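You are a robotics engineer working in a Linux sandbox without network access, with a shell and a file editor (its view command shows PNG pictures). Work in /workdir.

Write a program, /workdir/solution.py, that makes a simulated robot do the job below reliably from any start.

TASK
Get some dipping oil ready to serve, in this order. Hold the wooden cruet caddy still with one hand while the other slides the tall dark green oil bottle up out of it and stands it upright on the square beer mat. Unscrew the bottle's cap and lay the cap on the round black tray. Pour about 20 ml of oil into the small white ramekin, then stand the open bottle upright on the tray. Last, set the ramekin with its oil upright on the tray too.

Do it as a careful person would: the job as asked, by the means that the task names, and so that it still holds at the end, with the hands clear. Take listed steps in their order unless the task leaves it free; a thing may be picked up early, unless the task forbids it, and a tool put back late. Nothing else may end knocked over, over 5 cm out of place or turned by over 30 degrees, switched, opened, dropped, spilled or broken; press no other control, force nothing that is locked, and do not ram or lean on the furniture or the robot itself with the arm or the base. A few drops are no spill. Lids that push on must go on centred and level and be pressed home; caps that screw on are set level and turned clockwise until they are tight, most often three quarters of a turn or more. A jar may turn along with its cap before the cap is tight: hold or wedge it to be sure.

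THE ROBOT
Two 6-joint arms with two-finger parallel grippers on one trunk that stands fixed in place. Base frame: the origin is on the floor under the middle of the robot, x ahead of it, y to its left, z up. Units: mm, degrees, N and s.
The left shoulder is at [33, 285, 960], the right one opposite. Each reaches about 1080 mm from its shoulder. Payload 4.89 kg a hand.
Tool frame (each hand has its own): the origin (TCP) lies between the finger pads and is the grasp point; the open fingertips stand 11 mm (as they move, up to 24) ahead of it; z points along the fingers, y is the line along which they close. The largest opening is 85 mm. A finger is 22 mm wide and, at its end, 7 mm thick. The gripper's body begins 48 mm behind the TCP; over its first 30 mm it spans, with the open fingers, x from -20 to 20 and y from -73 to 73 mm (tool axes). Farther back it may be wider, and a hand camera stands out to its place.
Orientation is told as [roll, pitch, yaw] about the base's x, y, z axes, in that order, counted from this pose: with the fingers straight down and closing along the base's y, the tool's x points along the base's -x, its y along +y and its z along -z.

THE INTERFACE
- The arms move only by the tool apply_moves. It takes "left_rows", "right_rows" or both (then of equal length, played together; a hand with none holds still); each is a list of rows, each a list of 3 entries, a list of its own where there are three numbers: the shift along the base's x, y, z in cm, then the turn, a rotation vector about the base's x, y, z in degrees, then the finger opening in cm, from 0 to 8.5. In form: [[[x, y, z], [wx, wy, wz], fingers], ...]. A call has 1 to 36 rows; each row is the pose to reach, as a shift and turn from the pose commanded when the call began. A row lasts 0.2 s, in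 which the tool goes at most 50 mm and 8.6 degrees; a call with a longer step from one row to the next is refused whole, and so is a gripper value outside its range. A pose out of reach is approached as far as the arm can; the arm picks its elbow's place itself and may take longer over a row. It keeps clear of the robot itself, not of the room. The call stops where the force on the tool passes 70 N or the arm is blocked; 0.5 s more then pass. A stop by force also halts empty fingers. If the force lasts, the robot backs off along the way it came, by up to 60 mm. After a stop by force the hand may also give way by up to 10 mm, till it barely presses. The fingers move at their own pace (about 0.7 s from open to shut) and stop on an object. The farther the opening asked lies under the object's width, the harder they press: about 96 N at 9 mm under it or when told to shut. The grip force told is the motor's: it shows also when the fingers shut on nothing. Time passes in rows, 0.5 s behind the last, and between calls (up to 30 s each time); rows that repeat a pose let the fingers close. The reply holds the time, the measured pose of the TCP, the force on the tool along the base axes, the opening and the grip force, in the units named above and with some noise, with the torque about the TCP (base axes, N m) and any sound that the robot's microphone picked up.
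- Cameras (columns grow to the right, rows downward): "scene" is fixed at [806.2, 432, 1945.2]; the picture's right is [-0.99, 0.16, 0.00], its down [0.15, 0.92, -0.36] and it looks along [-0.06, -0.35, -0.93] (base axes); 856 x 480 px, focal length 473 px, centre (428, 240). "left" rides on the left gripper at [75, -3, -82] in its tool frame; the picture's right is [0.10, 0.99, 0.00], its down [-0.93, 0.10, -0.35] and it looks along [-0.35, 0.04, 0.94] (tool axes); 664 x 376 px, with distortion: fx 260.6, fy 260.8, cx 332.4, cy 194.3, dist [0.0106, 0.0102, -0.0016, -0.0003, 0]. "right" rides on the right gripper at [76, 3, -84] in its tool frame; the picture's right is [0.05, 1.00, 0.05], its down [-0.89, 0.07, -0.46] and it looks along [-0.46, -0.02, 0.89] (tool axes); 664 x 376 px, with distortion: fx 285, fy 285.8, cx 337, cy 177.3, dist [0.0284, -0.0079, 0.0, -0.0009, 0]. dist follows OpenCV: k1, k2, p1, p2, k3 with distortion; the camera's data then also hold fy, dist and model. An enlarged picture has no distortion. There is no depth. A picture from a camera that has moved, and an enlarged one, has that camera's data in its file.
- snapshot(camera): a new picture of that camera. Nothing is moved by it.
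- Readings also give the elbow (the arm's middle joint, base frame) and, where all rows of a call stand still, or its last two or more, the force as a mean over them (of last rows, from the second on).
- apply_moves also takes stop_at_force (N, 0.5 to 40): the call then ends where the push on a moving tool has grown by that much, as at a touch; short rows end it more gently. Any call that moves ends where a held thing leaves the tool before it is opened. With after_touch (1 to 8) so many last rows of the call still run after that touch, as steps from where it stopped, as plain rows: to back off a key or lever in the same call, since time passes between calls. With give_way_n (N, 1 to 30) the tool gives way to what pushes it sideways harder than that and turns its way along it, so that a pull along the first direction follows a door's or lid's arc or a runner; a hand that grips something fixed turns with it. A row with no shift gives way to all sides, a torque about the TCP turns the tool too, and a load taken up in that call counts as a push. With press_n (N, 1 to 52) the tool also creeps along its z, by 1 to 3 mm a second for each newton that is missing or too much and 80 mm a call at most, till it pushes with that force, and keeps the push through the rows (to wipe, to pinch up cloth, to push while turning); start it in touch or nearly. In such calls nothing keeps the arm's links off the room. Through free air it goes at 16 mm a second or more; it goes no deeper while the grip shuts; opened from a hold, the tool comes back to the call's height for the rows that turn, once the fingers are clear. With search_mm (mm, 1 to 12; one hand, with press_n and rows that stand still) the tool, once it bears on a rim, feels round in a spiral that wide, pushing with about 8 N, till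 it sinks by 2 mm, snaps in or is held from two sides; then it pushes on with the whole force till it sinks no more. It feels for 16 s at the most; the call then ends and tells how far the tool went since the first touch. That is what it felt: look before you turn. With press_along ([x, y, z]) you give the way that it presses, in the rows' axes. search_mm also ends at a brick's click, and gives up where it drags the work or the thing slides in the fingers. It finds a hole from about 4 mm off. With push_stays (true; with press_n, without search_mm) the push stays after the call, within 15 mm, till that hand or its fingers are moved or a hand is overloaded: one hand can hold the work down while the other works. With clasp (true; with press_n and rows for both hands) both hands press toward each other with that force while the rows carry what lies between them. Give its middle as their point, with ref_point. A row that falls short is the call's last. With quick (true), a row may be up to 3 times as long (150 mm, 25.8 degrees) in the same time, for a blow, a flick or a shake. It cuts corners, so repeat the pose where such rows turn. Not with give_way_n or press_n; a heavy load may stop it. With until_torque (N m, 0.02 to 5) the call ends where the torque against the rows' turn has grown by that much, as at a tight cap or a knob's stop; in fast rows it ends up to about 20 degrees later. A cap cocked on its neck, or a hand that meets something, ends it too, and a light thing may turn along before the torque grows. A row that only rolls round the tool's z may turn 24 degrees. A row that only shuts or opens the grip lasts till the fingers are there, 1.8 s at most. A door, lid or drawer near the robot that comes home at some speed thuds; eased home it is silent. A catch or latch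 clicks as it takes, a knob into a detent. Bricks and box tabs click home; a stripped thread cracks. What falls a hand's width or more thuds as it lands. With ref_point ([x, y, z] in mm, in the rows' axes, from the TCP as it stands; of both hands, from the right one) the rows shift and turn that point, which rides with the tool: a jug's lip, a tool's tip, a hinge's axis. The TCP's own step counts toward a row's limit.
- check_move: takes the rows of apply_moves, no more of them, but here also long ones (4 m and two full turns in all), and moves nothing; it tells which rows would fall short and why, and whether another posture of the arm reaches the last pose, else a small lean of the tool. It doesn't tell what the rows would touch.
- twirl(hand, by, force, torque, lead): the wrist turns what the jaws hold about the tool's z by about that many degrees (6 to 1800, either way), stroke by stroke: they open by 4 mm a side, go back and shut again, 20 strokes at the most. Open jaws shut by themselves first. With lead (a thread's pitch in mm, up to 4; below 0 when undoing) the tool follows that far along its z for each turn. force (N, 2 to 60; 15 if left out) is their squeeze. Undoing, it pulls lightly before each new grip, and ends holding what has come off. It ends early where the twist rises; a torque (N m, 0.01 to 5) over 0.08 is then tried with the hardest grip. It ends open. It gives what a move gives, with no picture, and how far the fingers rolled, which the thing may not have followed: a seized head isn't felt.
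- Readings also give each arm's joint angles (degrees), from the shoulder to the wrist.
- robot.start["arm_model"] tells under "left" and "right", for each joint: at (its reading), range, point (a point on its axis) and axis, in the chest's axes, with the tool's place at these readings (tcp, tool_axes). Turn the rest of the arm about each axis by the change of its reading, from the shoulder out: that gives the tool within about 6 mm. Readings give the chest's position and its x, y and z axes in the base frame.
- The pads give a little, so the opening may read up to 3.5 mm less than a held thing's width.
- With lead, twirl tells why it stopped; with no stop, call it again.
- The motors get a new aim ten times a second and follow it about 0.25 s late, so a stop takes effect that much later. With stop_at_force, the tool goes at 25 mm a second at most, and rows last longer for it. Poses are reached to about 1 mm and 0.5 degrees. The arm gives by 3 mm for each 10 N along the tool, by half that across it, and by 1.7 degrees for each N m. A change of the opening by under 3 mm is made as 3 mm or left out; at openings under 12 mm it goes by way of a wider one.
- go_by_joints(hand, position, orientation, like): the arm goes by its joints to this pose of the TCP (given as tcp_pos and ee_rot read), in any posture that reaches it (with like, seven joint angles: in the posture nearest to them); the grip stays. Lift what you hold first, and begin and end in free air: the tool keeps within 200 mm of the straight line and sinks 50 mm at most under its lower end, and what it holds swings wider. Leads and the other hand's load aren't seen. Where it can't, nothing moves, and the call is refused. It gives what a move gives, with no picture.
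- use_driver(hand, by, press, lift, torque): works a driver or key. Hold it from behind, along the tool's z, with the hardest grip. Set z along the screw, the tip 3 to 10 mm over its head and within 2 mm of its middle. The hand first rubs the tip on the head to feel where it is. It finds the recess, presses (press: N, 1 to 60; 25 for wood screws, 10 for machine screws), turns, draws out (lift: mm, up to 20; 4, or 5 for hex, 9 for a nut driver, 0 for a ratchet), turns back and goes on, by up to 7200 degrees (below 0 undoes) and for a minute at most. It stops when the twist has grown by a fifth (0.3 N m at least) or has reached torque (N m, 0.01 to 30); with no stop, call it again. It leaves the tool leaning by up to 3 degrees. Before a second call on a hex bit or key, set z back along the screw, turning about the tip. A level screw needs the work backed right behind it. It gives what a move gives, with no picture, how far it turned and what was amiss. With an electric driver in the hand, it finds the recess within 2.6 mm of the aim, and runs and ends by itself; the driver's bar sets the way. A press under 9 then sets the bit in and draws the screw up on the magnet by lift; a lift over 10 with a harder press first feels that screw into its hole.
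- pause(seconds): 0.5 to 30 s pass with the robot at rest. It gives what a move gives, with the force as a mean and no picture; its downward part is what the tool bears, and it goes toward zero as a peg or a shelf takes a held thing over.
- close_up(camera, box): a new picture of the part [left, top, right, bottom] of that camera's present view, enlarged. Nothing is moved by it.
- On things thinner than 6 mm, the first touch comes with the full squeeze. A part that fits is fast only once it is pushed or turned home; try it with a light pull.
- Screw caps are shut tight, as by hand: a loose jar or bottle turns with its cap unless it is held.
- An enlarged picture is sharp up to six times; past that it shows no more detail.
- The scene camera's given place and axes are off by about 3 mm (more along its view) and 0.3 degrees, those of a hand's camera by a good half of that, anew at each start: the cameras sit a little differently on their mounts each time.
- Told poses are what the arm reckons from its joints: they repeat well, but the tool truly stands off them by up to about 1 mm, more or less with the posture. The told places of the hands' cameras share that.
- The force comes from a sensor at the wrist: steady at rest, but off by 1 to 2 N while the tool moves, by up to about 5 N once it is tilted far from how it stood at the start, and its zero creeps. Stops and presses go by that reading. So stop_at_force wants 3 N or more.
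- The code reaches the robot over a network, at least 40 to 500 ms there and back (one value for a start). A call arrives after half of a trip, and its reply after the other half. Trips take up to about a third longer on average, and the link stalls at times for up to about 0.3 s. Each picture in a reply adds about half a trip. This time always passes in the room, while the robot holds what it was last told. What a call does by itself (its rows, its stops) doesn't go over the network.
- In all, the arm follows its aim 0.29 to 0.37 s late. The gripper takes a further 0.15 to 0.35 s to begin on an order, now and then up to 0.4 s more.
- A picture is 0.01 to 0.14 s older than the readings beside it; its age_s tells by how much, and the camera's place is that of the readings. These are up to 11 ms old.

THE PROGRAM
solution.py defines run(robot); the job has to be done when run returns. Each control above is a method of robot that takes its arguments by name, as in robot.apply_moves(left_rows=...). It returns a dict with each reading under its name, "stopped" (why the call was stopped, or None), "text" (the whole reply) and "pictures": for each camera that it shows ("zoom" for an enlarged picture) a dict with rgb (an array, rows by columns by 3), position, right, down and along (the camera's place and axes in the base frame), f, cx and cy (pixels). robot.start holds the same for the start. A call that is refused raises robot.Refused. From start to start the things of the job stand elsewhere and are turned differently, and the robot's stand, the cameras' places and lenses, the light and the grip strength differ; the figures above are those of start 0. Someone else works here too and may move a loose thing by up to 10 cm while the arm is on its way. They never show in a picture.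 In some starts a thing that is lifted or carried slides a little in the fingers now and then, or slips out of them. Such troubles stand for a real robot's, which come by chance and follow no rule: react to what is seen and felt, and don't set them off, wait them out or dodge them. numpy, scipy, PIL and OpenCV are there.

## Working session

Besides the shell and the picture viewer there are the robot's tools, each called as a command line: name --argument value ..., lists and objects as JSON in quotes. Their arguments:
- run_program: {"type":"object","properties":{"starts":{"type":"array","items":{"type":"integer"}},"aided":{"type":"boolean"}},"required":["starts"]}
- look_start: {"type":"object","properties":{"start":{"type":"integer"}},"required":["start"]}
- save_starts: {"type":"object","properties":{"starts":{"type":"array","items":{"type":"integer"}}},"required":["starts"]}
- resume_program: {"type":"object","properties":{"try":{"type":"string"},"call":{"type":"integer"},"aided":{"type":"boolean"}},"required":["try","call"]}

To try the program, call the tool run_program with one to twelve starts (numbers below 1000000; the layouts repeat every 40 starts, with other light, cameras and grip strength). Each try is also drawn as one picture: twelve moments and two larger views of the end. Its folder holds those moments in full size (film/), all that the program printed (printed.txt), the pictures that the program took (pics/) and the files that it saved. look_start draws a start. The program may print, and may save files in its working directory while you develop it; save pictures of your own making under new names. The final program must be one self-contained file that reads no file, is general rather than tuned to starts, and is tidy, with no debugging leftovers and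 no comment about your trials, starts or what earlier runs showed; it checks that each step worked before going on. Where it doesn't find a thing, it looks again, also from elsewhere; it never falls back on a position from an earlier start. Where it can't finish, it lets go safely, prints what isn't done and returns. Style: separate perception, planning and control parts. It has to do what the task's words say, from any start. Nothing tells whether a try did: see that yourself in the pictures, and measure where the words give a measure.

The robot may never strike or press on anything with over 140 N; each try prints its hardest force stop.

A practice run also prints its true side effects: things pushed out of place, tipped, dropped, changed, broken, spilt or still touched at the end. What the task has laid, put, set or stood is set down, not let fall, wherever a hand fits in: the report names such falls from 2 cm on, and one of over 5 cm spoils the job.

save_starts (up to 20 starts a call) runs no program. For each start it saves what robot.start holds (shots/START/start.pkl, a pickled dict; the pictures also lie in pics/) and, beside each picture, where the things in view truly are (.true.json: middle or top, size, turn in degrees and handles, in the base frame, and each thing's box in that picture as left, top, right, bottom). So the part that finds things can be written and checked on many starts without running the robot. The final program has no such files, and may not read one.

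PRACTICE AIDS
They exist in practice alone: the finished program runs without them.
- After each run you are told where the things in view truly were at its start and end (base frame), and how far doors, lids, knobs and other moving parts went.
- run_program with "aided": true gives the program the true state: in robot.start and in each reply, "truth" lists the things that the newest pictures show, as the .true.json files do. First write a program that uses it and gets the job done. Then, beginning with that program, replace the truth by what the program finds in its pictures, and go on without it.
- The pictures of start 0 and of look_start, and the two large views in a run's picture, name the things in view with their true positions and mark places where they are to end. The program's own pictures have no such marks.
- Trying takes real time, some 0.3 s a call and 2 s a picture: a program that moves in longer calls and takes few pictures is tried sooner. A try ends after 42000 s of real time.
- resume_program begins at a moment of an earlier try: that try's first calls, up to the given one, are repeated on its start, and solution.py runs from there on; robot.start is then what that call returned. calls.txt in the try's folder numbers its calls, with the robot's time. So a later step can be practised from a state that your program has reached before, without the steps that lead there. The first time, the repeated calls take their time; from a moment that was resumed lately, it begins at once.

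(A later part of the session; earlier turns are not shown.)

```bash
cd /workdir && cat parts/20_plan.py
```

```text
# =============================================================================
# Planning
# =============================================================================

FAR = 45.0                  # clearances are not told apart beyond this
LEAST_CLEARANCE, ROUTE_CLEARANCE, ARM_GAP, LINK_PADDING = 2.0, 22.0, 16.0, 6.0
ROOM_START = 350.0          # from here on ahead, the arms keep between the sides of the work
MAX_OVERREACH = 90.0        # or, where they have to, go this far past them
MAX_JOINT_STEP = 30.0
LIFT = 36.0
ROW_TIME = 0.2


def joint_steps(angles):
    return np.abs(np.diff(angles, axis=-2, prepend=angles[..., :1, :])).max(-1)


class Space:
    """The room as one arm has to move in it; others are the balls of the other arm."""

    def __init__(self, world, hand, without=(), others=None):
        if others is None:
            others = world.arm_balls(OTHER[hand]) if OTHER[hand] in world.held else NO_BALLS
        load = world.held.get(hand, ())[:1]
        balls = np.vstack([world.thing_balls((*without, *load)), world.clutter, others + (0, 0, 0, ARM_GAP)])
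        fine = balls[:, 3] <= GRAIN
        self.fine, self.coarse = cKDTree(balls[fine, :3]), balls[~fine]
        self.world, self.hand, self.arm = world, hand, world.arms[hand]

    def distance(self, balls):
        """The gap between each of the balls and the nearest obstacle on the table."""
        points, radii = balls[..., :3].reshape(-1, 3), balls[..., 3].ravel()
        gaps = self.fine.query(points, distance_upper_bound=FAR + 55.0)[0] - GRAIN
        for first in range(0, len(points) if len(self.coarse) else 0, 4000):
            part = slice(first, first + 4000)
            gaps[part] = np.minimum(gaps[part], (cdist(points[part], self.coarse[:, :3]) - self.coarse[:, 3]).min(1))
        return np.minimum(gaps - radii, FAR).reshape(balls.shape[:-1])

    def sweep(self, poses, gear):
        """The balls of the arm and its gear at tool poses."""
        return np.concatenate([self.arm.posture(poses)[1] + (0, 0, 0, LINK_PADDING), placed(poses, gear)], -2)

    def clearance(self, poses, gear):
        """The least gap to the table and the things at tool poses, and how far the arm is past the work's sides."""
        balls, (low, high) = self.sweep(poses, gear), self.world.sides
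        x, y, z, radius = np.moveaxis(balls, -1, 0)
        gaps = np.minimum(self.distance(balls), np.maximum(z - self.world.table_z - 3.0, ROOM_START - x) - radius)
        return gaps.min(-1), (np.minimum(np.maximum(low - y, y - high), x - ROOM_START) + radius).max(-1, initial=0.0)

    def leeway(self, paths):
        """The least leeway of the joints along paths (..., N, 4, 4); below zero where they jump."""
        angles = self.arm.posture(paths)[0]
        return np.where(joint_steps(angles) < MAX_JOINT_STEP, self.arm.leeway(angles), -1.0).min(-1)

    def rate(self, paths, gear, merits=0.0):
        """Adds to the merits of paths (K, N, 4, 4) for room and ease; -inf if they cannot be followed."""
        leeway = self.leeway(paths)
        merits = np.where(leeway > 0, merits + np.interp(leeway, (0, 12, 45), (0, 9, 15)), -np.inf)
        alive = np.isfinite(merits)
        if alive.any():
            room, overreach = self.clearance(paths[alive], gear)
            merits[alive] += np.interp(room.min(-1), (LEAST_CLEARANCE, 12, FAR), (4, 24, 36), left=-np.inf)
            merits[alive] -= np.interp(overreach.max(-1), (0, MAX_OVERREACH), (0, 30), right=np.inf)
        for hand, position in self.world.dead_ends:
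            merits -= (hand == self.hand) * np.interp(norm(origin(paths) - position).min(-1), (0, 250), (50, 0))
        return merits


class Router:
    """Finds a clear way between two tool poses; a load never leans more than it does at the ends."""

    def __init__(self, space, start, goal, gear):
        self.space, self.ends, self.gear = space, np.array([start, goal]), gear
        room, overreach = space.clearance(self.ends, gear)
        if room[1] < -ARM_GAP / 2 or space.leeway(goal[None]) < 0:
            raise Failure(f"the {space.hand} hand has no room at its goal")
        self.end_room, self.overreach = room - 2.5, overreach.max() + 1.0
        self.end_leeway = min(space.leeway(self.ends[:, None]).min() - 1.0, 0.0)
        self.chance = np.random.default_rng(len(space.world.dead_ends))

    def advance(self, a, b):
        """The poses of the straight way from a to b as far as it is clear, and whether all of it is."""
        path = line([a, b], 12.0, 3.5)
        angles = self.space.arm.posture(path)[0]
        good = (self.space.arm.leeway(angles) > self.end_leeway) & (joint_steps(angles) < MAX_JOINT_STEP)
        apart = norm(origin(path)[:, None] - origin(self.ends))
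        needed = np.minimum((self.end_room + 0.12 * apart).min(-1), ROUTE_CLEARANCE)
        for first in range(0, len(path), 12):
            part = slice(first, first + 12)
            room, overreach = self.space.clearance(path[part], self.gear)
            good[part] &= (room >= needed[part]) & (overreach < self.overreach)
            if not good[part].all():
                return path[:max(good.argmin() - 1, 1)], False
        return path, True

    def grow(self, tree, target):
        """Extends a tree, a list of (pose, parent), toward a pose; returns the new branch and whether it got there."""
        marks = np.array([0 * EZ, -200.0 * EZ, 100.0 * EX])
        gaps = norm(transform(np.array([pose for pose, _ in tree]), marks) - transform(target, marks)).sum(-1)
        node = tree[gaps.argmin()]
        path, arrived = self.advance(node[0], target)
        if len(path) > 1:
            node = (path[-1], node)
            tree.append(node)
        branch = []
        while node:
            branch.append(node[0])
            node = node[1]
        return branch, arrived

    def straighten(self, way):
        for _ in range(3):
            fine, way = line(way[::-1], 50.0, 15.0), [way[-1]]
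            while len(fine) > 1:
                reached = next((i for i in range(len(fine) - 1, 1, -1) if self.advance(fine[0], fine[i])[1]), 1)
                way, fine = way + [fine[reached]], fine[reached:]
        return np.array(way[::-1])

    def find(self):
        """Waypoints: straight, in a low hop, or from random trees that grow from both ends, ever wider and higher."""
        start, goal = self.ends
        for way in [self.ends] + [[start, *slide(EZ, hop) @ self.ends, goal] for hop in (14.0, 38.0)]:
            if all(self.advance(*leg)[1] for leg in zip(way[:-1], way[1:])):
                return way
        climb = 0.5 if self.space.hand in self.space.world.held else 2.0
        trees = [[(end, None)] for end in self.ends]
        for count in range(1500):
            self.overreach = max(self.overreach, np.interp(count, (100, 700), (0, MAX_OVERREACH)))
            scatter, height = min(70.0 + 0.5 * count, 200.0), min(40.0 + climb * count, 480.0)
            via = blend(*self.ends, self.chance.uniform(-0.25, 1.25, 1).clip(0, 1))[0]
            shift = (*self.chance.normal(0, scatter, 2) * self.chance.uniform(0.1, 1.2), self.chance.uniform(0, height))
            spin = self.chance.normal(0, scatter / 7 if count % 5 else scatter / 2)
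            via = frame(origin(via) + shift, (turn(EZ, spin) @ via)[:3, :3])
            first, _ = self.grow(trees[count % 2], via)
            second, joined = self.grow(trees[1 - count % 2], first[0])
            if joined:
                way = first[::-1] + second[1:]
                return self.straighten(way[::-1] if count % 2 else way)
        self.space.world.dead_ends.append((self.space.hand, origin(goal)))
        raise Failure(f"the {self.space.hand} hand finds no clear way")


@dataclass
class Grip:
    """A way to hold a thing: the tool's pose in the thing's frame, and the fingers open and shut."""
    thing: str
    pose: np.ndarray
    opening: float
    width: float
    reach: float = 65.0     # length of the straight way in

    @property
    def gear(self):
        return np.vstack([gripper_balls(self.width), placed(inverse(self.pose), SOLIDS[self.thing])])


def pinch(point, yaw, pitch, depth):
    """The tool pose that has a point between its pads, depth ahead of the TCP."""
    return frame(point) @ tool_axes(yaw, pitch) @ slide(EZ, -depth)


NECK_GRIPS = [Grip("bottle", pinch(height * EZ, 0, pitch, 8), 46.0, 22.0)
              for height, pitch in product((238, 255, 270), (20, 30))]
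BODY_GRIPS = [Grip("bottle", pinch(120 * EZ, 0, 25, 3), 85.0, 54.0, 75.0)]
RIM_GRIPS = [Grip("ramekin", pinch((0, 42.0 * side, RAMEKIN_HEIGHT - 10), 0, pitch, 14), 32.0, 8.0, 50.0)
             for side, pitch in product((1, -1), (44, 55, 72))]
CAP_GRIP = Grip("cap", pinch(CAP_HEIGHT * EZ, 0, 90, 4), 54.0, 28.0, 50.0)
CAP_GRIPS = [Grip("cap", pinch(16 * EZ, 0, pitch, depth), 54.0, 28.0, 50.0) for pitch, depth in ((90, 16), (55, 19))]
LEANING_CAP_GRIP = replace(CAP_GRIP, pose=pinch(16 * EZ, 0, 62, 15))      # the cap then rights itself when let go
STEEP_NECK_GRIP = replace(NECK_GRIPS[2], pose=pinch(252 * EZ, 0, 50, 8))
GRIPS = {"bottle": BODY_GRIPS + NECK_GRIPS[2:4] + [STEEP_NECK_GRIP], "ramekin": RIM_GRIPS, "cap": CAP_GRIPS}
POST_GRIPS = [Grip("caddy", pinch((0, 80.0 * side, height), yaw, pitch, 13), 34.0, 2 * ROD_RADIUS, 55.0)
              for side, height, pitch, yaw in product((1, -1), (125, 170, 220), (20, 38), range(0, 360, 10))]
WALL_GRIPS = [Grip("caddy", pinch(point, azimuth(way * along), pitch, 15), 27.0, CADDY_BOARD, 45.0)
              for point, along in zip(*resample(rectangle(*(CADDY_HALF - CADDY_BOARD / 2), CADDY_WALL - 7), 22.0))
              for way, pitch in product((1, -1), (36, 48, 65))]


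@dataclass
class Stance:
    """How a hand takes a thing or sets it down: the path begins at the grip and lifts the thing clear."""
    merit: float
    hand: str
    grip: Grip
    path: np.ndarray

    @property
    def way_in(self):
        return way_in(self.path[0], self.grip.reach)

    @property
    def place(self):
        return self.path[0] @ inverse(self.grip.pose)

    @property
    def destination(self):
        return self.path[-1] @ inverse(self.grip.pose)

    def moved(self, change):
        return replace(self, path=change @ self.path)

    def sweep(self, space):
        return np.vstack([*space.sweep(self.way_in[::2], gripper_balls(self.grip.opening)),
                          *space.sweep(line(self.path, 30.0, 8.0), self.grip.gear)])


def way_in(poses, reach):
    return poses[..., None, :, :] @ slide(EZ, np.linspace(-reach, 0.0, 7))


def best(options, wanted):
    """The option with the highest merit."""
    choice = max(options, key=lambda option: option.merit, default=None)
    if choice is None:
        raise Failure("no way was found to " + wanted)
    return choice


def ranked(options):
    return sorted(options, key=lambda option: -option.merit)


def stances(space, grip, positions, step=10.0):
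    """All ways to hold a round thing that stands upright at one of the positions."""
    poses = (frame(np.reshape(positions, (-1, 1, 3))) @ turn(EZ, np.arange(-150.0, 150.1, step)) @ grip.pose)
    poses = poses.reshape(-1, 4, 4)
    poses = poses[space.leeway(poses[:, None]) > 0]
    lifts = slide(EZ, (0.0, LIFT)) @ poses[:, None]
    merits = space.rate(lifts[:, 1:], grip.gear, space.rate(way_in(poses, grip.reach)[:, ::2], gripper_balls(grip.opening)))
    return [Stance(merit / 2, space.hand, grip, lift) for merit, lift in zip(merits, lifts) if np.isfinite(merit)]


def favour_direct(space, start, ends):
    """The stances, with less merit for those that the load cannot be carried straight to."""
    paths = np.array([blend(start, end.path[-1], np.linspace(0.1, 0.9, 9)) for end in ends])
    blocked = np.isinf(space.rate(paths, ends[0].grip.gear + (0, 0, 0, 16.0))) if ends else []
    return [replace(end, merit=end.merit - 10.0 * detour) for end, detour in zip(ends, blocked)]


def carrying(world, hand, grips, positions):
    """Ways to take a thing from where it is with a grip that can also set it down at one of the positions."""
    name = grips[0].thing
    space, options = Space(world, hand, [name]), []
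    for grip in grips:
        takes = ranked(stances(space, grip, world.position(name), 5.0))
        if name == "cap" and world.cap_tumbled:
            askew = [abs(take.path[0][:3, 1] @ world.poses["cap"][:3, 0]) for take in takes]
            takes = [replace(take, merit=take.merit - 100.0 * sine) for take, sine in zip(takes, askew)]
        ends = favour_direct(space, takes[0].path[-1], stances(space, grip, positions, 25.0)) if takes else []
        if ends:
            end = max(stance.merit for stance in ends)
            options += [replace(take, merit=min(take.merit, end) + 0.2 * take.merit) for take in takes]
    return options


def extractions(world, hand):
    """Ways to draw the bottle out of the caddy: straight up, or leaning to pass under the handle."""
    space, foot = Space(world, hand, ["bottle"]), world.position("bottle")
    through = world.poses["caddy"][:3, 0]
    yaws, options = np.arange(-120.0, 120.1, 5.0), []
    for grip in NECK_GRIPS:
        ends = mat_stances(space, grip)
        safety = 0.1 * (origin(grip.pose)[2] - 255.0)      # the collar ends a slide
        poses = upright(foot, yaws) @ grip.pose
        merits = space.rate(way_in(poses, grip.reach), gripper_balls(grip.opening))
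        alive = np.isfinite(merits) & bool(ends)
        free_part = SOLIDS["bottle"][SOLIDS["bottle"][:, 2] > 130.0]
        gear = np.vstack([gripper_balls(grip.width), placed(inverse(grip.pose), free_part)])
        for lean, away in ((0, -heading(yaws[alive])), (0, -through), (13, through), (18, through)):
            tip = frame(foot + 8.0 * EZ) @ turn(np.cross(EZ, through), lean) @ frame(-foot)
            rise = line([np.eye(4), tip, slide(EZ, 98.0) @ tip]) @ poses[alive, None]
            leave = frame(np.linspace(10.0, 90.0, 9)[:, None] * away[..., None, :]) @ rise[:, -1:]
            rated = space.rate(leave, grip.gear, space.rate(rise, gear, merits[alive]))
            options += [Stance((merit + max(end.merit for end in ends)) / 4 + safety - 0.3 * lean, hand, grip, path)
                        for merit, path in zip(rated, np.concatenate([rise, leave], 1)) if np.isfinite(merit)]
    return options


def hold_merits(world, hand, grips, others=NO_BALLS, merits=0.0):
    """Adds to the merits of grips of one kind on the caddy; others are the balls of the other arm."""
    poses, alone = world.poses["caddy"] @ np.array([grip.pose for grip in grips]), Space(world, hand, others=NO_BALLS)
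    merits = alone.rate(way_in(poses, grips[0].reach)[:, ::2], gripper_balls(grips[0].opening), 2 * merits)
    return Space(world, hand, ["caddy"], others).rate(poses[:, None], gripper_balls(grips[0].width), merits) / 2


def caddy_holds(world, hand, grips, others):
    return [Stance(merit, hand, grip, world.poses["caddy"] @ grip.pose[None])
            for merit, grip in zip(hold_merits(world, hand, grips, others), grips) if np.isfinite(merit)]
< truncated lines 289-322 >
...   options += [Stance(merit, hand, grip, path)
                    for merit, grip, path in zip(merits, WALL_GRIPS, paths) if np.isfinite(merit)]
    return options


def plan_caddy_place(world):
    """The least turn and shift of the caddy that brings it and the bottle well within reach of both hands."""
    caddy, options = world.poses["caddy"], []
    nearer = azimuth(world.arms[OTHER[tray_hand(world)]].base - origin(caddy))
    shifts = [0 * EX] + [length * heading(nearer + aside) for length, aside in product((35, 70, 105, 140), (-70, -35, 0, 35))]
    for shift, angle in sorted(product(shifts, spread(75.0, 15.0)), key=lambda move: norm(move[0]) + 0.6 * abs(move[1])):
        slid = world.imagine("caddy", frame(shift) @ caddy @ turn(EZ, angle))
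        ways = caddy_slides(world, slid.poses["caddy"])
        holds = ranked(steadying_holds(slid)) if ways else []
        if holds and caddy_returns(slid.imagine("bottle", frame(mat_spots(world)[0])), caddy):
            options.append(replace(ways[0], merit=holds[0].merit))
            if holds[0].merit > 36.0 or len(options) > 8:
                break
    return best(options, "hold the caddy and draw out the bottle").destination


def caddy_returns(world, home):
    """Ways to slide the caddy back, as near to its first pose as it will go."""
    goals = blend(home, world.poses["caddy"], np.linspace(0.0, 0.3, 7))
    return next(filter(None, (caddy_slides(world, goal, 6.0) for goal in goals if in_place(goal, home))), [])


def in_place(pose, home, slack=1.0):
    change = inverse(home) @ pose
    return norm(origin(change)) < 25.0 * slack and abs(yaw_of(change)) < 15.0 * slack


def vacant(world, name, positions, gap, support=None):
    """The positions at which a thing would keep a gap from the other things."""
    radius, keep = norm(FOOTPRINTS[name]).max(), np.ones(len(positions), bool)
    for other in set(world.poses) - {name, support}:
        keep &= outside_hull(world.footprint(other), positions) > radius + gap
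    return positions[keep & (cKDTree(world.clutter[:, :2]).query(positions[:, :2])[0] > radius + gap)]


def mat_spots(world):
    return world.position("mat") + np.vstack([MAT_THICKNESS * EZ, ring(13.0, MAT_THICKNESS, 7)[0]])


def mat_stances(space, grip):
    """Ways to stand the bottle on the mat, off its middle only for the sake of reach."""
    spots = mat_spots(space.world)
    return stances(space, grip, spots[:1], 5.0) or stances(space, grip, spots[1:], 5.0)


def tray_room(world, name):
    """How far from the tray's middle a thing may be, standing on its flat floor."""
    return TRAY_RADIUS * norm(world.poses["tray"][:3, 0]) - norm(FOOTPRINTS[name]).max() - 16.0


def tray_spots(world, name):
    room = tray_room(world, name) - 22.0
    positions = np.vstack([ring(room, TRAY_FLOOR, 18)[0], ring(room / 2, TRAY_FLOOR, 7)[0]]) + world.position("tray")
    return vacant(world, name, positions, 22.0, "tray")


def tray_stances(space, grip):
    """Ways to set a held thing on the tray; the cap goes down aslant where the arm cannot reach otherwise."""
    spots = tray_spots(space.world, grip.thing)
    return stances(space, grip, spots, 12.0) or (stances(space, LEANING_CAP_GRIP, spots) if grip.thing == "cap" else [])


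def tray_grips(world, hand, name):
    """The grips with which a hand can set a thing on the tray; the bottle's body comes before its neck."""
    space, spots = Space(world, hand, [name], NO_BALLS), tray_spots(world, name)
    grips = [grip for grip in GRIPS[name] if stances(space, grip, spots)]
    if not grips:
        raise Failure(f"no way was found to set the {name} on the tray")
    return BODY_GRIPS if grips[0] is BODY_GRIPS[0] and spots_to_take_from(world, hand, BODY_GRIPS) else grips


def table_spots(world, name, hands=HANDS):
    """Free places on the table, most of them where these hands reach easily."""
    positions = grid(TABLE_X[::4], TABLE_Y[::4], [world.table_z])
    positions = positions[outside_hull(world.table, positions) < -norm(FOOTPRINTS[name]).max()]
    positions = vacant(world, name, positions, 18.0)
    stretch = np.max([norm(positions - world.arms[hand].base) for hand in hands], 0)
    return positions[np.isin(np.argsort(np.argsort(stretch)), np.int32(np.arange(60) ** 1.25))]


def tray_hand(world):
    return min(HANDS, key=lambda hand: norm(world.position("tray") - world.arms[hand].base))


def ramekin_prospect(world):
    """The merit of the best way to get the ramekin onto the tray, straight or by passing it on."""
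    spots, grips = tray_spots(world, "ramekin")[::2], RIM_GRIPS[::3]
    merits = [way.merit for hand in HANDS for way in carrying(world, hand, grips, spots)]
    space = Space(world, tray_hand(world), ["ramekin"])
    return max(merits or [end.merit - 10.0 for grip in grips for end in stances(space, grip, spots, 25.0)], default=-100.0)


def plan_tray_place(world, hand, grip):
    """Where to set a thing on the tray so that there is still a way to set down the ramekin."""
    space, options = Space(world, hand), []
    ends = favour_direct(space, world.tools[hand], tray_stances(space, grip))
    for end in ranked(replace(end, merit=end.merit - 0.01 * norm(origin(end.path[0] - world.tools[hand]))) for end in ends):
        if grip.thing == "ramekin":
            return end
        if len(options) < 6 and all(norm(origin(end.place - other.place)) > 70.0 for other in options):
            options.append(replace(end, merit=end.merit + ramekin_prospect(world.imagine(grip.thing, end.place))))
    return best(options, f"set the {grip.thing} on the tray")


def top_merit(options):
    return max((option.merit for option in options), default=-np.inf)


def spots_to_take_from(world, hand, grips):
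    """Places on the table, each with the merit of taking a thing from there with one of the grips."""
    space = Space(world, hand, [grips[0].thing], NO_BALLS)
    rated = [(spot, top_merit(take for grip in grips for take in stances(space, grip, spot, 15.0)))
             for spot in table_spots(world, grips[0].thing)]
    return [(spot, merit) for spot, merit in rated if np.isfinite(merit)]


def spots_to_pour_at(world, hand):
    """Places on the table, each with the merit of pouring into the ramekin there."""
    rated = []
    for spot in table_spots(world, "ramekin", [hand])[::2]:
        later = world.imagine("ramekin", frame(spot))
        later.held[hand] = "bottle", BODY_GRIPS[0].pose
        rated += [(spot, 0.6 * way.merit) for way in pourings(later, hand, 1)]
    return rated


def relay_stances(space, grip, rated_spots):
    """Ways to set a thing down at one of the places, rated by that and by what is to follow there."""
    return [replace(give, merit=min(give.merit, merit) + 0.2 * give.merit)
            for spot, merit in rated_spots for give in stances(space, grip, spot)]


def plan_resting_place(world, hand, grip):
    """Where a thing is most easily set down, on the table or the tray."""
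    space, spots = Space(world, hand), np.vstack([table_spots(world, grip.thing, [hand]), tray_spots(world, grip.thing)])
    return best(favour_direct(space, world.tools[hand], stances(space, grip, spots, 15.0)), f"set down the {grip.thing}")


def over_cap(bottle, yaw):
    """The tool pose(s) that grip the cap of a bottle."""
    return bottle @ upright((CAP_TOP - CAP_HEIGHT) * EZ, yaw - yaw_of(bottle)) @ CAP_GRIP.pose


def cap_stances(space, bottle):
    """Ways to take hold of the cap with room for the wrist to go round."""
    poses = over_cap(bottle, np.arange(-180.0, 180.0, 10.0))
    pose = poses[np.abs(space.arm.posture(poses)[0][:, 5]).argmin()]
    gear = np.vstack(placed(turn(EZ, np.arange(0.0, 360.0, 45.0)), gripper_balls(CAP_GRIP.opening)))
    merit = space.rate(way_in(pose, CAP_GRIP.reach)[None, ::6], gear)[0]
    return [Stance(merit, space.hand, CAP_GRIP, way_in(pose, LIFT)[::-6])] if np.isfinite(merit) else []


def plan_unscrewing(world, hand, grip):
    """Where to hold the bottle, just over the table, for the other hand to reach its cap from above."""
    holder, opener = Space(world, hand), Space(world, OTHER[hand], ["bottle"], NO_BALLS)
    spots = grid(TABLE_X[::4], TABLE_Y[::4], [world.table_z + 30.0])
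    stretch = norm((spots - opener.arm.base)[:, :2])
    spots = vacant(world, "bottle", spots[(stretch > 600.0) & (stretch < 800.0)], 15.0, "mat")
    costs = 0.15 * np.maximum(outside_hull(world.table, spots) + 20.0, 0) + 0.02 * norm(spots - holder.arm.base)
    options = []
    for index in np.argsort(costs):
        if len(options) < 10 and cap_stances(opener, frame(spots[index])):
            poses = upright(spots[index], np.arange(-120.0, 120.1, 10.0)) @ grip.pose
            merits = holder.rate(poses[:, None], grip.gear) - costs[index]
            if np.isfinite(merits.max()):
                pose = poses[merits.argmax()]
                beside = Space(world, OTHER[hand], ["bottle"], holder.sweep(pose, gripper_balls(grip.width)))
                options += [Stance(merits.max() + stance.merit, hand, grip, pose[None])
                            for stance in cap_stances(beside, frame(spots[index]))]
    return best(options, "bring the cap within reach")


POUR_TILTS = np.arange(40.0, 105.0, 4.0)


@dataclass
class Pouring:
    """A way to pour: the tool keeps a yaw and a pitch, and rolls to one side."""
    merit: float
    hand: str
    yaw: float
    pitch: float
    side: int

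    def poses(self, world, tilts):
        """Tool poses that lean the bottle by these angles with its mouth low over the ramekin."""
        bottle = inverse(world.held[self.hand][1])
        rolls = self.side * np.arange(0.0, 171.0, 2.0)
        leans = angle_between((tool_axes(self.yaw, self.pitch, rolls) @ bottle)[:, :3, 2], EZ)
        tools = tool_axes(self.yaw, self.pitch, np.interp(tilts, leans, rolls))
        along = (tools @ bottle)[..., :3, 2]
        rise, run = along[..., 2], norm(along[..., :2])
        height = np.maximum(RAMEKIN_HEIGHT + 32.0, TRAY_RIM + 10.0 + 27.0 * run + BOTTLE_HEIGHT * rise)
        mouth = world.position("ramekin") + height[..., None] * EZ - 5.0 * unit(along * (1, 1, 0))
        return frame(mouth - origin(tools @ bottle) - BOTTLE_HEIGHT * along) @ tools


class Dosing:
    """Plans the dashes in which the oil is poured: for each the bottle leans on briefly and comes back."""

    WANTED, ENOUGH = 20.0, 18.5     # ml
    FLOW = 4.5                      # ml a second that a dash should give
    YIELD = 22.0                    # ml that one more degree lets out of the bottle when it is about level
    SWING = 7.0

    def __init__(self):
        self.oil, self.tilt = 0.0, 67.0

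    @property
    def rows(self):
        """How many rows the next dash stays at its full lean."""
        return int(np.clip((self.WANTED - self.oil) / 6.0, 1, 3))

    def dash(self):
        """The bottle's lean, row by row, with a rest in which the oil settles."""
        if self.tilt > POUR_TILTS[-1]:
            raise Failure("no more oil comes")
        return self.tilt - self.SWING * np.r_[1.0, 0.6, 0.15, [0.0] * self.rows, 0.5, [1.0] * 10]

    def note(self, oil):
        """Sets the next lean by what the last dash gave."""
        dose = max(oil - self.oil, 0.0)
        flow = dose / ((self.rows + 0.7) * ROW_TIME)
        step = np.interp(self.tilt, (60.0, 73.0, 80.0, 83.0), (7.0, 5.0, 2.0, 1.1))
        self.tilt += step if oil < 0.3 else min((dose + 2.0 * (self.FLOW - flow)) / self.YIELD, 0.5) * step
        self.oil = oil


def viewpoints(space, target, distances, elevations, width):
    """Tool poses from which the hand's camera has a clear sight of a target, with their merits."""
    distance, elevation, yaw = grid(distances, elevations, np.arange(-170.0, 180.0, 10.0)).T
    eyes = target + distance[:, None] * -tool_axes(yaw, elevation)[:, :3, 2]
    axes = tool_axes(yaw, elevation + 10.0)
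    poses = frame(eyes - origin(axes @ space.arm.mount)) @ axes
    merits = space.rate(poses[:, None], gripper_balls(85.0), np.where(origin(poses)[:, 0] > ROOM_START, 0.0, -np.inf))
    alive, share = np.isfinite(merits), np.linspace(0.03, 0.9, 30)
    rays = balls_at(target + share[:, None] * (eyes[alive, None] - target), width * (1 - share))
    merits[alive] += np.where(space.distance(rays).min(-1) > 0, -0.04 * distance[alive], -np.inf)
    return poses, merits


def plan_watch(world, pouring):
    """The pose, with its merit, from which the free hand best sees the oil rise in the ramekin."""
    poses = pouring.poses(world, POUR_TILTS[::2])
    sweep = Space(world, pouring.hand).sweep(poses, world.gear(pouring.hand))
    target = world.position("ramekin") + 8.0 * EZ
    watcher = OTHER[pouring.hand]
    sight_space = Space(world, watcher, ["ramekin", "bottle"], np.vstack(sweep[5:8]))
    views, merits = viewpoints(sight_space, target, (240, 330, 440, 580, 740), (40, 48, 56), 26.0)
    merits = Space(world, watcher, ["bottle"], np.vstack(sweep)).rate(views[:, None], gripper_balls(85.0), merits)
    body = origin(poses[6] @ inverse(world.held[pouring.hand][1])) - target
    aside = np.abs(wrap(azimuth(origin(views) - target) - azimuth(body)))
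    merits += np.interp(aside, (0, 70, 125, 180), (0, 21, 21, 11))
    return views[merits.argmax()], merits.max()


def pourings(world, hand, count=5):
    """The best few ways to pour that the other hand can watch."""
    ways = [Pouring(0.0, hand, *way) for way in product(range(-130, 131, 10), (25, 35, 45, 55), (1, -1))]
    paths = np.array([way.poses(world, POUR_TILTS) for way in ways])
    merits, options = Space(world, hand, ["ramekin"]).rate(paths, world.gear(hand)), []
    for index in np.argsort(-merits)[:np.isfinite(merits).sum()]:
        way = ways[index]
        if sum(np.isfinite(option.merit) for option in options) < count and not any(
                way.side == other.side and abs(way.yaw - other.yaw) < 15 for other in options):
            way.merit = merits[index] + 0.4 * plan_watch(world, way)[1]
            options.append(way)
    return [way for way in options if np.isfinite(way.merit)]


def plan_lookout(world, hand, others):
    """A pose back from the table, out of the other arm's way, from which the hand overlooks the work."""
    side = -world.arms[hand].sign
    positions = grid((420, 500), world.middle[1] + side * np.arange(140.0, 600.0, 60.0),
                     world.table_z + np.array([480.0, 600.0]))
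    poses = frame(positions) @ tool_axes(azimuth(world.middle + 100.0 * EX - positions), 62.0)
    usual = np.array([500.0, 0.6 * world.middle[1] + side * 330.0, world.table_z + 480.0])
    merits = 8.0 * (norm(positions - origin(world.tools[hand])) < 10.0) - 0.03 * norm(positions - usual)
    merits = Space(world, hand, others=others + (0, 0, 0, 25.0)).rate(poses[:, None], gripper_balls(85.0), merits)
    if not np.isfinite(merits.max()):
        raise Failure(f"the {hand} hand finds no place to wait")
    return poses[merits.argmax()]
```

```bash
cd /workdir && sed -n 285,326p parts/20_plan.py; cat parts/30_control.py
```

```text
def caddy_holds(world, hand, grips, others):
    return [Stance(merit, hand, grip, world.poses["caddy"] @ grip.pose[None])
            for merit, grip in zip(hold_merits(world, hand, grips, others), grips) if np.isfinite(merit)]


def steadying_holds(world):
    """The holds on the caddy that leave the other hand a way to bring the bottle to the mat."""
    options = []
    for hand in HANDS:
        space, tried = Space(world, hand, ["bottle"]), []
        for take in ranked(extractions(world, hand)):
            wrist = origin(take.path[0] @ slide(EZ, -200.0))
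            if len(tried) < 4 and all(norm(wrist - other) > 45.0 for other in tried):
                tried.append(wrist)
                end = best(mat_stances(space, take.grip), "reach the mat")
                sweep = np.vstack([take.sweep(space), end.sweep(space)])
                options += [replace(hold, merit=(hold.merit + 3 * take.merit) / 4 - 4.0 * (hand == tray_hand(world)))
                            for hold in caddy_holds(world, OTHER[hand], POST_GRIPS, sweep)
                            or caddy_holds(world, OTHER[hand], WALL_GRIPS, sweep)]
    return options


def caddy_slides(world, goal, gap=14.0):
    """Ways to slide the caddy to a pose, held by its wall, that keep a gap from the other things."""
    track = blend(world.poses["caddy"], goal, np.linspace(0.0, 1.0, 7))
    border = transform(track, resample(FOOTPRINTS["caddy"], 8.0)[0])
    gaps = np.min([outside_hull(world.footprint(name), border) for name in ("mat", "tray", "ramekin")]
                  + [cKDTree(world.clutter[:, :2]).query(border[..., :2])[0]], (0, 2))
    if gaps.min() < min(gaps[0] - 1.0, gap) or outside_hull(world.table, origin(goal)) > -45.0:
        return []
    options = []
    for hand in HANDS:
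        paths = track @ np.array([grip.pose for grip in WALL_GRIPS])[:, None]
        merits = np.where(Space(world, hand).leeway(paths) > 0, 0.0, -np.inf)
        for pose in track:
            merits = hold_merits(world.imagine("caddy", pose), hand, WALL_GRIPS, merits=merits)
        options += [Stance(merit, hand, grip, path)
                    for merit, grip, path in zip(merits, WALL_GRIPS, paths) if np.isfinite(merit)]
    return options


# =============================================================================
# Control
# =============================================================================

MAX_ROWS, ROW_SHIFT, ROW_TURN, CALL_TURN = 36, 48.0, 8.2, 165.0
OPEN = 85.0


def eased(waypoints, step, step_angle):
    """Poses along the legs between waypoints that start and end each leg slowly."""
    poses = []
    for leg in zip(waypoints[:-1], waypoints[1:]):
        fine, at = line(leg, step / 4, step_angle / 4), 0
        while at < len(fine) - 1:
            at += min(4, 1 + at, (len(fine) - at) // 2)
            poses.append(fine[at])
    return np.array(poses)


class Hands:
    """Moves the hands and keeps the world's picture of them up to date."""

    def __init__(self, robot, world):
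        self.robot, self.world, self.reply = robot, world, robot.start
        self.fingers = {hand: OPEN for hand in HANDS}
        self.grips = {}     # hand -> grip, from its way in until it has drawn back

    def call(self, control, **arguments):
        self.reply = getattr(self.robot, control)(**arguments)
        self.world.update(self.reply)
        for hand, (name, _) in list(self.world.held.items()):
            if self.world.openings[hand] < max(0.35 * self.grips[hand].width, self.fingers[hand] + 1.0):
                self.world.let_go(hand)
                self.world.dropped.add(name)
                raise Failure(f"the {name} slipped out of the {hand} hand")
        return self.reply["stopped"]

    def play(self, hand, poses, **options):
        """Sends a hand through poses, one to a row; returns why it stopped early, if it did."""
        poses = line([self.world.tools[hand], *poses], ROW_SHIFT, ROW_TURN)[1:]
        while len(poses):
            here = self.world.tools[hand]
            count = np.argmax(np.r_[norm(turn_between(here, poses[:MAX_ROWS])) > CALL_TURN, True])
            part, poses = poses[:count], poses[count:]
            rows = [[(shift / 10).tolist(), spin.tolist(), self.fingers[hand] / 10]
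                    for shift, spin in zip(origin(part) - origin(here), turn_between(here, part))]
            stopped = self.call("apply_moves", **{hand + "_rows": rows}, **options)
            if stopped:
                return stopped
        return None

    def follow(self, hand, poses, **options):
        stopped = self.play(hand, poses, **options)
        here = self.world.tools[hand]
        if norm(origin(here) - origin(poses[-1])) > 6.0 or norm(turn_between(here, poses[-1])) > 3.5:
            raise Failure(f"the {hand} hand did not arrive ({stopped or 'it fell short'})")

    def trace(self, hand, path, step=10.0, rest=0, **options):
        """Follows a path closely, from where the hand is, and rests at its end for some rows."""
        fine = line([self.world.tools[hand], *path], step / 8, 0.5)
        self.follow(hand, [*fine[::-8][::-1], *[fine[-1]] * rest], **options)

    def travel(self, hand, goal, opening=None):
        """Takes a hand to a pose by a clear way."""
        world = self.world
        gear = world.gear(hand)
        if opening is not None:
            self.fingers[hand] = min(opening, self.fingers[hand])
            gear = np.vstack([gear, gripper_balls(opening)]) if opening > world.openings[hand] else gripper_balls(opening)
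        space = Space(world, hand, others=world.arm_balls(OTHER[hand]))
        poses = eased(Router(space, world.tools[hand], goal, gear).find(), *((32.0, 6.0) if hand in world.held else (44.0, 7.5)))
        try:
            self.follow(hand, poses)
        finally:
            if "blocked" in (self.reply["stopped"] or ""):
                world.note_obstacle(hand, poses)
        if opening is not None and opening > self.fingers[hand]:
            self.set_fingers(hand, opening)

    def set_fingers(self, hand, opening):
        self.fingers[hand] = opening
        self.play(hand, [self.world.tools[hand]] * 2)

    def reach_in(self, stance, force):
        self.grips[stance.hand] = stance.grip
        self.trace(stance.hand, stance.way_in[::6], 5.0, stop_at_force=force)

    def close(self, hand):
        grip = self.grips[hand]
        self.set_fingers(hand, 0.0)
        if not -4.5 < self.world.openings[hand] - grip.width < 4.0:
            raise Failure(f"the {hand} hand missed the {grip.thing}")
        self.hold(hand)

    def hold(self, hand):
        self.world.held[hand] = self.grips[hand].thing, self.grips[hand].pose
        self.world.dropped.discard(self.grips[hand].thing)
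        self.world.update(self.reply)

    def note_slide(self, hand, pose):
        self.grips[hand] = replace(self.grips[hand], pose=inverse(pose) @ self.world.tools[hand])
        self.hold(hand)

    def lower(self, hand, drop):
        """Lowers a load that is expected to land after drop until it is felt to; returns how much sooner it did."""
        name, floor, last = self.grips[hand].thing, origin(self.world.tools[hand])[2] - drop, np.inf
        for _ in range(4):
            left = origin(self.world.tools[hand])[2] - floor
            heights = np.r_[np.arange(left - 4.0, 8.0, -4.0), np.arange(min(left - 1.5, 8.0), -32.0, -1.5)]
            if not self.play(hand, slide(EZ, heights - left) @ self.world.tools[hand], stop_at_force=4.0):
                break
            left = origin(self.world.tools[hand])[2] - floor
            if left < 6.0 or last - left < 2.0:
                self.note_slide(hand, slide(EZ, -left) @ self.world.poses[name])
                return left
            last = left
        raise Failure(f"the {name} did not land")

    def release(self, hand):
        """Opens the fingers and draws the hand straight back."""
        grip = self.grips.pop(hand)
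        self.world.let_go(hand)
        self.set_fingers(hand, grip.opening)
        self.trace(hand, [self.world.tools[hand] @ slide(EZ, -grip.reach)], 14.0)

    def unscrew(self, hand):
        """Turns the cap between the fingers until it comes off; tells whether it did."""
        for _ in range(3):
            self.call("twirl", hand=hand, by=-900.0, force=30.0, torque=2.5, lead=-3.0)
            holding = self.world.openings[hand] < CAP_GRIP.width + 1.5
            self.fingers[hand] = CAP_GRIP.width + (-5.0 if holding else 8.0)
            if holding:
                return self.world.openings[hand] > CAP_GRIP.width - 4.5
        return False
```

```bash
cd /workdir && cat parts/40_job.py
```

```text
# =============================================================================
# The job
# =============================================================================

MOVED = 14.0        # a thing that is found farther than this from where it was needs a new plan
ATTEMPTS = 4


def displacement(before, after, point):
    return norm(transform(after @ inverse(before), point[None])[0] - point)


class Job:
    """The steps of the job; each takes up the work wherever an earlier attempt left it."""

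    def __init__(self, robot):
        self.robot, self.world = robot, World(robot.start)
        self.eyes, self.hands = Eyes(robot, self.world), Hands(robot, self.world)
        self.caddy_home = None      # where the caddy was slid from
        self.dosing = Dosing()

    # ---- getting about and looking

    def free_hands(self):
        return [hand for hand in HANDS if hand not in self.world.held]

    def stand_back(self, hand, sweep=NO_BALLS):
        """Takes a free hand to a lookout that is clear of the other arm and of what that will sweep."""
        goal = plan_lookout(self.world, hand, np.vstack([sweep, self.world.arm_balls(OTHER[hand])]))
        if norm(origin(goal) - origin(self.world.tools[hand])) > 10.0:
            self.hands.travel(hand, goal, OPEN)

    def go_to(self, stance, goal, opening=None):
        if OTHER[stance.hand] not in self.world.held:
            self.stand_back(OTHER[stance.hand], stance.sweep(Space(self.world, stance.hand)))
        self.hands.travel(stance.hand, goal, opening)

    def look_around(self, target, without=()):
        """Takes the free hands to one view of a target after another, pausing at each."""
        for elevation, distance in ((45.0, 400.0), (65.0, 480.0), (35.0, 600.0)):
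            for hand in self.free_hands():
                space = Space(self.world, hand, others=self.world.arm_balls(OTHER[hand]))
                sight_space = Space(self.world, hand, without, self.world.arm_balls(OTHER[hand]))
                poses, merits = viewpoints(sight_space, target + 40.0 * EZ, [distance], [elevation], 10.0)
                merits = space.rate(poses[:, None], gripper_balls(OPEN), merits)
                if np.isfinite(merits.max()):
                    self.hands.travel(hand, poses[merits.argmax()], OPEN)
                    yield hand

    def overviews(self):
        """Frees both hands, with the bottle back on the mat, and gives one camera after another a view of the table."""
        if self.world.holder("bottle"):
            self.bottle_to_mat()
        self.clear_hands()
        yield from ("scene", *HANDS)
        for name in ("tray", "ramekin"):
            yield from self.look_around((self.world.position(name) + self.world.middle) / 2, list(self.world.poses))

    def find(self, name):
        """Brings a thing's pose up to date, from other viewpoints if need be."""
        if self.eyes.locate(name):
            return
        if name == "cap":
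            finds = map(self.eyes.discover_cap, self.overviews())
        else:
            middle = transform(self.world.poses[name], self.eyes.outline(name).middle[None])[0]
            finds = (self.eyes.locate(name, 160.0) for _ in self.look_around(middle, (name, "caddy", "bottle")))
        if not any(finds):
            raise Failure(f"the {name} is not to be seen")

    def has_slid(self, hand):
        """Tells whether a hand holds the bottle and that has slid in its fingers; the grip is then corrected."""
        pose = self.eyes.bottle_slide(hand) if self.world.holder("bottle") == hand else None
        if pose is not None:
            self.hands.note_slide(hand, pose)
        return pose is not None

    def survey(self):
        world, eyes = self.world, self.eyes
        names = ("mat", "ramekin", "tray", "caddy")
        world.poses, world.table_z, eyes.scene_error = {}, USUAL_TABLE_HEIGHT, np.zeros(3)
        overview = eyes.snapshot("scene")
        for name in names[:3]:
            world.poses.update((name, pose) for pose in eyes.scan(overview, name)[:1])
        if not world.poses:
            raise Failure("none of the things is to be seen")
        world.outline_work()
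        world.poses = {}
        for hand in HANDS:
            self.stand_back(hand)

        views, groups = [eyes.snapshot(camera) for camera in ("scene", *HANDS)], {}
        for name in names:
            elsewhere = (eyes.snapshot(hand) for hand in self.look_around(world.middle + 250.0 * EZ, names))
            groups[name] = eyes.discover(name, chain(views, elsewhere))
            if not groups[name]:
                raise Failure(f"the {name} is not to be seen")
            world.table_z = np.average([origin(pose)[2] for pose in world.poses.values()],
                                       weights=[1 / eyes.doubts[found][2, 2] for found in world.poses])
        eyes.level(groups)
        world.outline_work()
        eyes.discover_clutter(views)
        elsewhere = self.look_around(world.position("caddy") + 180.0 * EZ, names)
        if not any(eyes.discover_bottle() for _ in chain([None], elsewhere)):
            raise Failure("the bottle is not to be seen")

    # ---- taking and setting down

    def take(self, name, plan):
        """Grips a thing as planned, following it if it is moved, and lifts it; returns the hand."""
        world, hands = self.world, self.hands
        for _ in range(ATTEMPTS):
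            stance, before = plan(), world.poses[name]
            self.go_to(stance, stance.way_in[0], stance.grip.opening)
            self.find(name)
            stayed = norm(origin(world.tools[stance.hand]) - origin(stance.way_in[0])) < MOVED
            if stayed and displacement(before, world.poses[name], origin(stance.path[0])) < MOVED:
                break
        else:
            raise Failure(f"the {name} does not stay where it was seen")
        now = world.poses[name] if name == "caddy" else frame(world.position(name), before[:3, :3])
        stance = stance.moved(now @ inverse(before))
        hands.reach_in(stance, 12.0)
        hands.close(stance.hand)
        self.lift(stance)
        return stance.hand

    def lift(self, stance):
        """Follows a stance's path, making up for a slide in the fingers before the load goes sideways."""
        hands, hand, heights = self.hands, stance.hand, origin(stance.path)[:, 2]
        top = np.argmax(heights > heights.max() - 1.0)
        if top > 0:
            hands.trace(hand, stance.path[1:top + 1])
        if self.has_slid(hand):
            hands.trace(hand, stance.path[top:] @ inverse(stance.grip.pose) @ hands.grips[hand].pose, stop_at_force=12.0)
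        elif top < len(heights) - 1:
            hands.trace(hand, stance.path[top + 1:])

    def put(self, hand, plan, support=None):
        """Sets a hand's load down as planned, following the support if it is moved."""
        world, hands = self.world, self.hands
        name = hands.grips[hand].thing
        for _ in range(ATTEMPTS):
            stance, before = plan(), world.poses.get(support)
            self.go_to(stance, stance.path[-1])
            if self.has_slid(hand):
                continue
            if support:
                self.eyes.locate(support)
                shift = world.position(support) - origin(before)
                if norm(shift) > MOVED:
                    continue
                hands.trace(hand, frame(shift) @ stance.path[-1:])
            if hands.lower(hand, LIFT) < 8.0 or not self.has_slid(hand):
                return hands.release(hand)
        raise Failure(f"the {name} does not come to rest over its place")

    def recover(self):
        """Draws back a hand that was left empty or has no more need of the caddy, and finds what was dropped."""
        for hand, grip in list(self.hands.grips.items())[::-1]:
            if hand not in self.world.held or (grip.thing == "caddy" and not self.world.holder("bottle")):
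                self.hands.release(hand)
        for name in sorted(self.world.dropped):
            self.find(name)

    def let_go(self):
        """Sets down whatever is still held, at the nearest good place."""
        for hand, grip in list(self.hands.grips.items()):
            if grip.thing == "caddy":
                self.hands.release(hand)
            else:
                self.put(hand, lambda: plan_resting_place(self.world, hand, self.hands.grips[hand]))

    def ways_to_carry(self, grips, positions):
        return [way for hand in self.free_hands() for way in carrying(self.world, hand, grips, positions)]

    def relay(self, name, rated_spots):
        """Moves a thing to one of the places with whichever hand can, changing the grip on the way if need be."""
        world, hands = self.world, self.hands
        hand, spots = world.holder(name), np.reshape([spot for spot, _ in rated_spots], (-1, 3))
        if hand and not stances(Space(world, hand), hands.grips[hand], spots):
            self.let_go()
        hand = world.holder(name) or self.take(name, lambda: best(self.ways_to_carry(GRIPS[name], spots), f"move the {name}"))
        self.put(hand, lambda: best(relay_stances(Space(world, hand), hands.grips[hand], rated_spots), f"move the {name}"))

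    def fetch(self, name, hand, grips, positions):
        """Gets a thing into a hand, with a grip that can set it down at one of the positions."""
        world = self.world
        if world.holder(name) != hand:
            if world.holder(name) or not carrying(world, hand, grips, positions()):
                self.relay(name, spots_to_take_from(world, hand, grips))
            self.take(name, lambda: best(carrying(world, hand, grips, positions()), f"take the {name}"))

    def on_tray(self, name):
        return norm((self.world.position(name) - self.world.position("tray"))[:2]) < tray_room(self.world, name)

    def bring_to_tray(self, name):
        world, hands = self.world, self.hands
        spots = lambda: tray_spots(world, name)
        if world.holder(name) or name in world.dropped or not self.on_tray(name):
            world.dropped.discard(name)
            self.find("tray")
            for rider in world.riders("tray"):
                self.eyes.locate(rider)
            hand = world.holder(name)
            if hand is None:
                self.find(name)
            ways = tray_stances(Space(world, hand), hands.grips[hand]) if hand else self.ways_to_carry(GRIPS[name], spots())
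            hand = ranked(ways)[0].hand if ways else tray_hand(world)
            if hand != world.holder(name):
                self.fetch(name, hand, tray_grips(world, hand, name), spots)
            self.put(hand, lambda: plan_tray_place(world, hand, hands.grips[hand]), "tray")
        self.find(name)
        self.find("tray")
        if not self.on_tray(name):
            raise Failure(f"the {name} is not on the tray")

    # ---- the steps

    def slide_caddy(self, goal):
        hand = self.take("caddy", lambda: best(caddy_slides(self.world, goal, 2.0), "slide the caddy"))
        self.hands.release(hand)
        self.find("caddy")

    def steady_caddy(self):
        """Takes hold of the caddy, after sliding it round if both hands cannot get at it; returns the hand."""
        world = self.world
        if world.holder("caddy"):
            self.hands.release(world.holder("caddy"))
        if not steadying_holds(world):
            if self.caddy_home is None:
                self.caddy_home = world.poses["caddy"]
            self.slide_caddy(plan_caddy_place(world))
        return self.take("caddy", lambda: best(steadying_holds(world), "hold the caddy"))

    def put_caddy_back(self):
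        if self.caddy_home is not None:
            self.slide_caddy(best(caddy_returns(self.world, self.caddy_home), "slide the caddy back").destination)
            if not in_place(self.world.poses["caddy"], self.caddy_home, 1.5):
                raise Failure("the caddy is not back in its place")
            self.caddy_home = None

    def put_caddy_back_early(self):
        """Slides the caddy back at once, unless it would then bar the way to the bottle."""
        if self.caddy_home is not None:
            later = self.world.imagine("caddy", self.caddy_home)
            if top_merit(way for hand in HANDS for way in carrying(later, hand, GRIPS["bottle"], mat_spots(later))) > 35.0:
                self.put_caddy_back()

    def bottle_to_mat(self):
        world, hands = self.world, self.hands
        on_mat = lambda: norm((world.position("bottle") - world.position("mat"))[:2]) < MAT_HALF - 28.0
        hand = world.holder("bottle")
        if hand is None and world.bottle_in_caddy():
            taker = OTHER[self.steady_caddy()]
            hand = self.take("bottle", lambda: best(extractions(world, taker), "draw out the bottle"))
        elif hand is None and not on_mat():
            hand = self.take("bottle", lambda: best(self.ways_to_carry(NECK_GRIPS, mat_spots(world)), "take the bottle"))
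        if hand:
            self.eyes.locate("mat")
            self.put(hand, lambda: best(mat_stances(Space(world, hand), hands.grips[hand]), "reach the mat"), "mat")
        if world.holder("caddy"):
            hands.release(world.holder("caddy"))
        self.find("bottle")
        self.find("mat")
        if not on_mat():
            raise Failure("the bottle is not on the mat")

    def grip_bottle(self):
        """Gets the bottle's body into the hand that is not on the tray's side, and returns that hand."""
        hand = OTHER[tray_hand(self.world)]
        self.fetch("bottle", hand, BODY_GRIPS, lambda: self.world.position("bottle"))
        return hand

    def unscrew_cap(self):
        world, hands = self.world, self.hands
        if not world.capped:
            return
        holder = self.grip_bottle()
        opener = OTHER[holder]
        for _ in range(ATTEMPTS):
            stance = plan_unscrewing(world, holder, hands.grips[holder])
            self.go_to(stance, stance.path[0])
            if not self.has_slid(holder):
                break
        stance = best(cap_stances(Space(world, opener, ["bottle"]), world.poses["bottle"]), "reach the cap")
        hands.travel(opener, stance.way_in[0], CAP_GRIP.opening)
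        world.poses["cap"] = stance.place
        if not self.eyes.locate("cap", 30.0, 1):
            raise Failure("the cap is not to be seen")
        stance = stance.moved(world.poses["cap"] @ inverse(stance.place))
        hands.reach_in(stance, 8.0)
        if not hands.unscrew(opener):
            raise Failure("the cap did not come off")
        world.capped = False
        hands.hold(opener)
        hands.trace(opener, [slide(EZ, 45.0) @ world.tools[opener]], 8.0)
        roll = world.arms[opener].posture(world.tools[opener])[0][5] * world.arms[opener].sign
        hands.follow(opener, world.tools[opener] @ turn(EZ, np.linspace(0.0, -roll, 12)))

    def cap_to_tray(self):
        self.bring_to_tray("cap")

    def pour_oil(self):
        world, hands = self.world, self.hands
        hand = self.grip_bottle()
        watcher = OTHER[hand]
        self.stand_back(watcher)
        self.find("ramekin")
        if not pourings(world, hand):
            self.let_go()
            self.relay("ramekin", spots_to_pour_at(world, hand))
            self.grip_bottle()
        before, pouring = world.position("ramekin"), best(pourings(world, hand), "pour into the ramekin")
        hands.travel(hand, pouring.poses(world, POUR_TILTS[0]))
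        hands.travel(watcher, plan_watch(world, pouring)[0], OPEN)
        try:
            self.lean(pouring, 60.0)
            self.find("ramekin")
            if norm(world.position("ramekin") - before) > MOVED:
                raise Failure("the ramekin is not where it was")
            self.dose(pouring, OilGauge(self.eyes, watcher))
        finally:
            if world.holder("bottle"):
                self.lean(pouring, POUR_TILTS[0])

    def lean(self, pouring, tilt):
        now = angle_between(self.world.poses["bottle"][:3, 2], EZ)
        tilts = np.linspace(now, tilt, 2 + int(abs(tilt - now) / 4.0))[1:]
        self.hands.trace(pouring.hand, pouring.poses(self.world, tilts), 20.0)

    def dose(self, pouring, gauge):
        """Pours dash after dash until the ramekin holds enough."""
        dosing = self.dosing
        dosing.oil = gauge.read()
        self.lean(pouring, dosing.tilt - dosing.SWING)
        while dosing.oil < dosing.ENOUGH:
            if self.has_slid(pouring.hand):
                dosing.tilt -= 1.0
                self.lean(pouring, dosing.tilt - dosing.SWING)
            self.hands.follow(pouring.hand, pouring.poses(self.world, dosing.dash()))
            dosing.note(gauge.read())

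    def bottle_to_tray(self):
        self.bring_to_tray("bottle")

    def ramekin_to_tray(self):
        self.bring_to_tray("ramekin")

    def clear_hands(self):
        for hand in sorted(self.free_hands(), key=lambda hand: -origin(self.world.tools[hand])[0]):
            self.stand_back(hand)

    def attempt(self, what, step):
        """Tries a step a few times, beginning anew with the free hands drawn back; tells whether it was done."""
        self.world.dead_ends.clear()
        for again in range(ATTEMPTS):
            try:
                self.recover()
                if again and self.world.sides:
                    self.clear_hands()
                step()
                return True
            except (Failure, self.robot.Refused) as trouble:
                print(f"Trying to {what}: {trouble}")
        return False


def run(robot):
    job = Job(robot)
    steps = [("find the things", job.survey),
             ("stand the bottle on the beer mat", job.bottle_to_mat),
             ("unscrew the cap", job.unscrew_cap),
             ("lay the cap on the tray", job.cap_to_tray),
             ("pour the oil", job.pour_oil),
             ("stand the bottle on the tray", job.bottle_to_tray),
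             ("set the ramekin on the tray", job.ramekin_to_tray)]
    tidying = [("leave the caddy in its place", job.put_caddy_back), ("take the hands away", job.clear_hands)]
    while steps and job.attempt(*steps[0]):
        if steps.pop(0)[1] == job.bottle_to_mat:
            job.attempt("slide the caddy back", job.put_caddy_back_early)
    if steps:
        job.attempt("let go", job.let_go)
    undone = [what for what, _ in steps] + [what for what, step in tidying if not job.attempt(what, step)]
    if undone:
        print("Not done:", "; ".join(undone))
    else:
        print(f"Done, with about {job.dosing.oil:.0f} ml of oil in the ramekin.")
```

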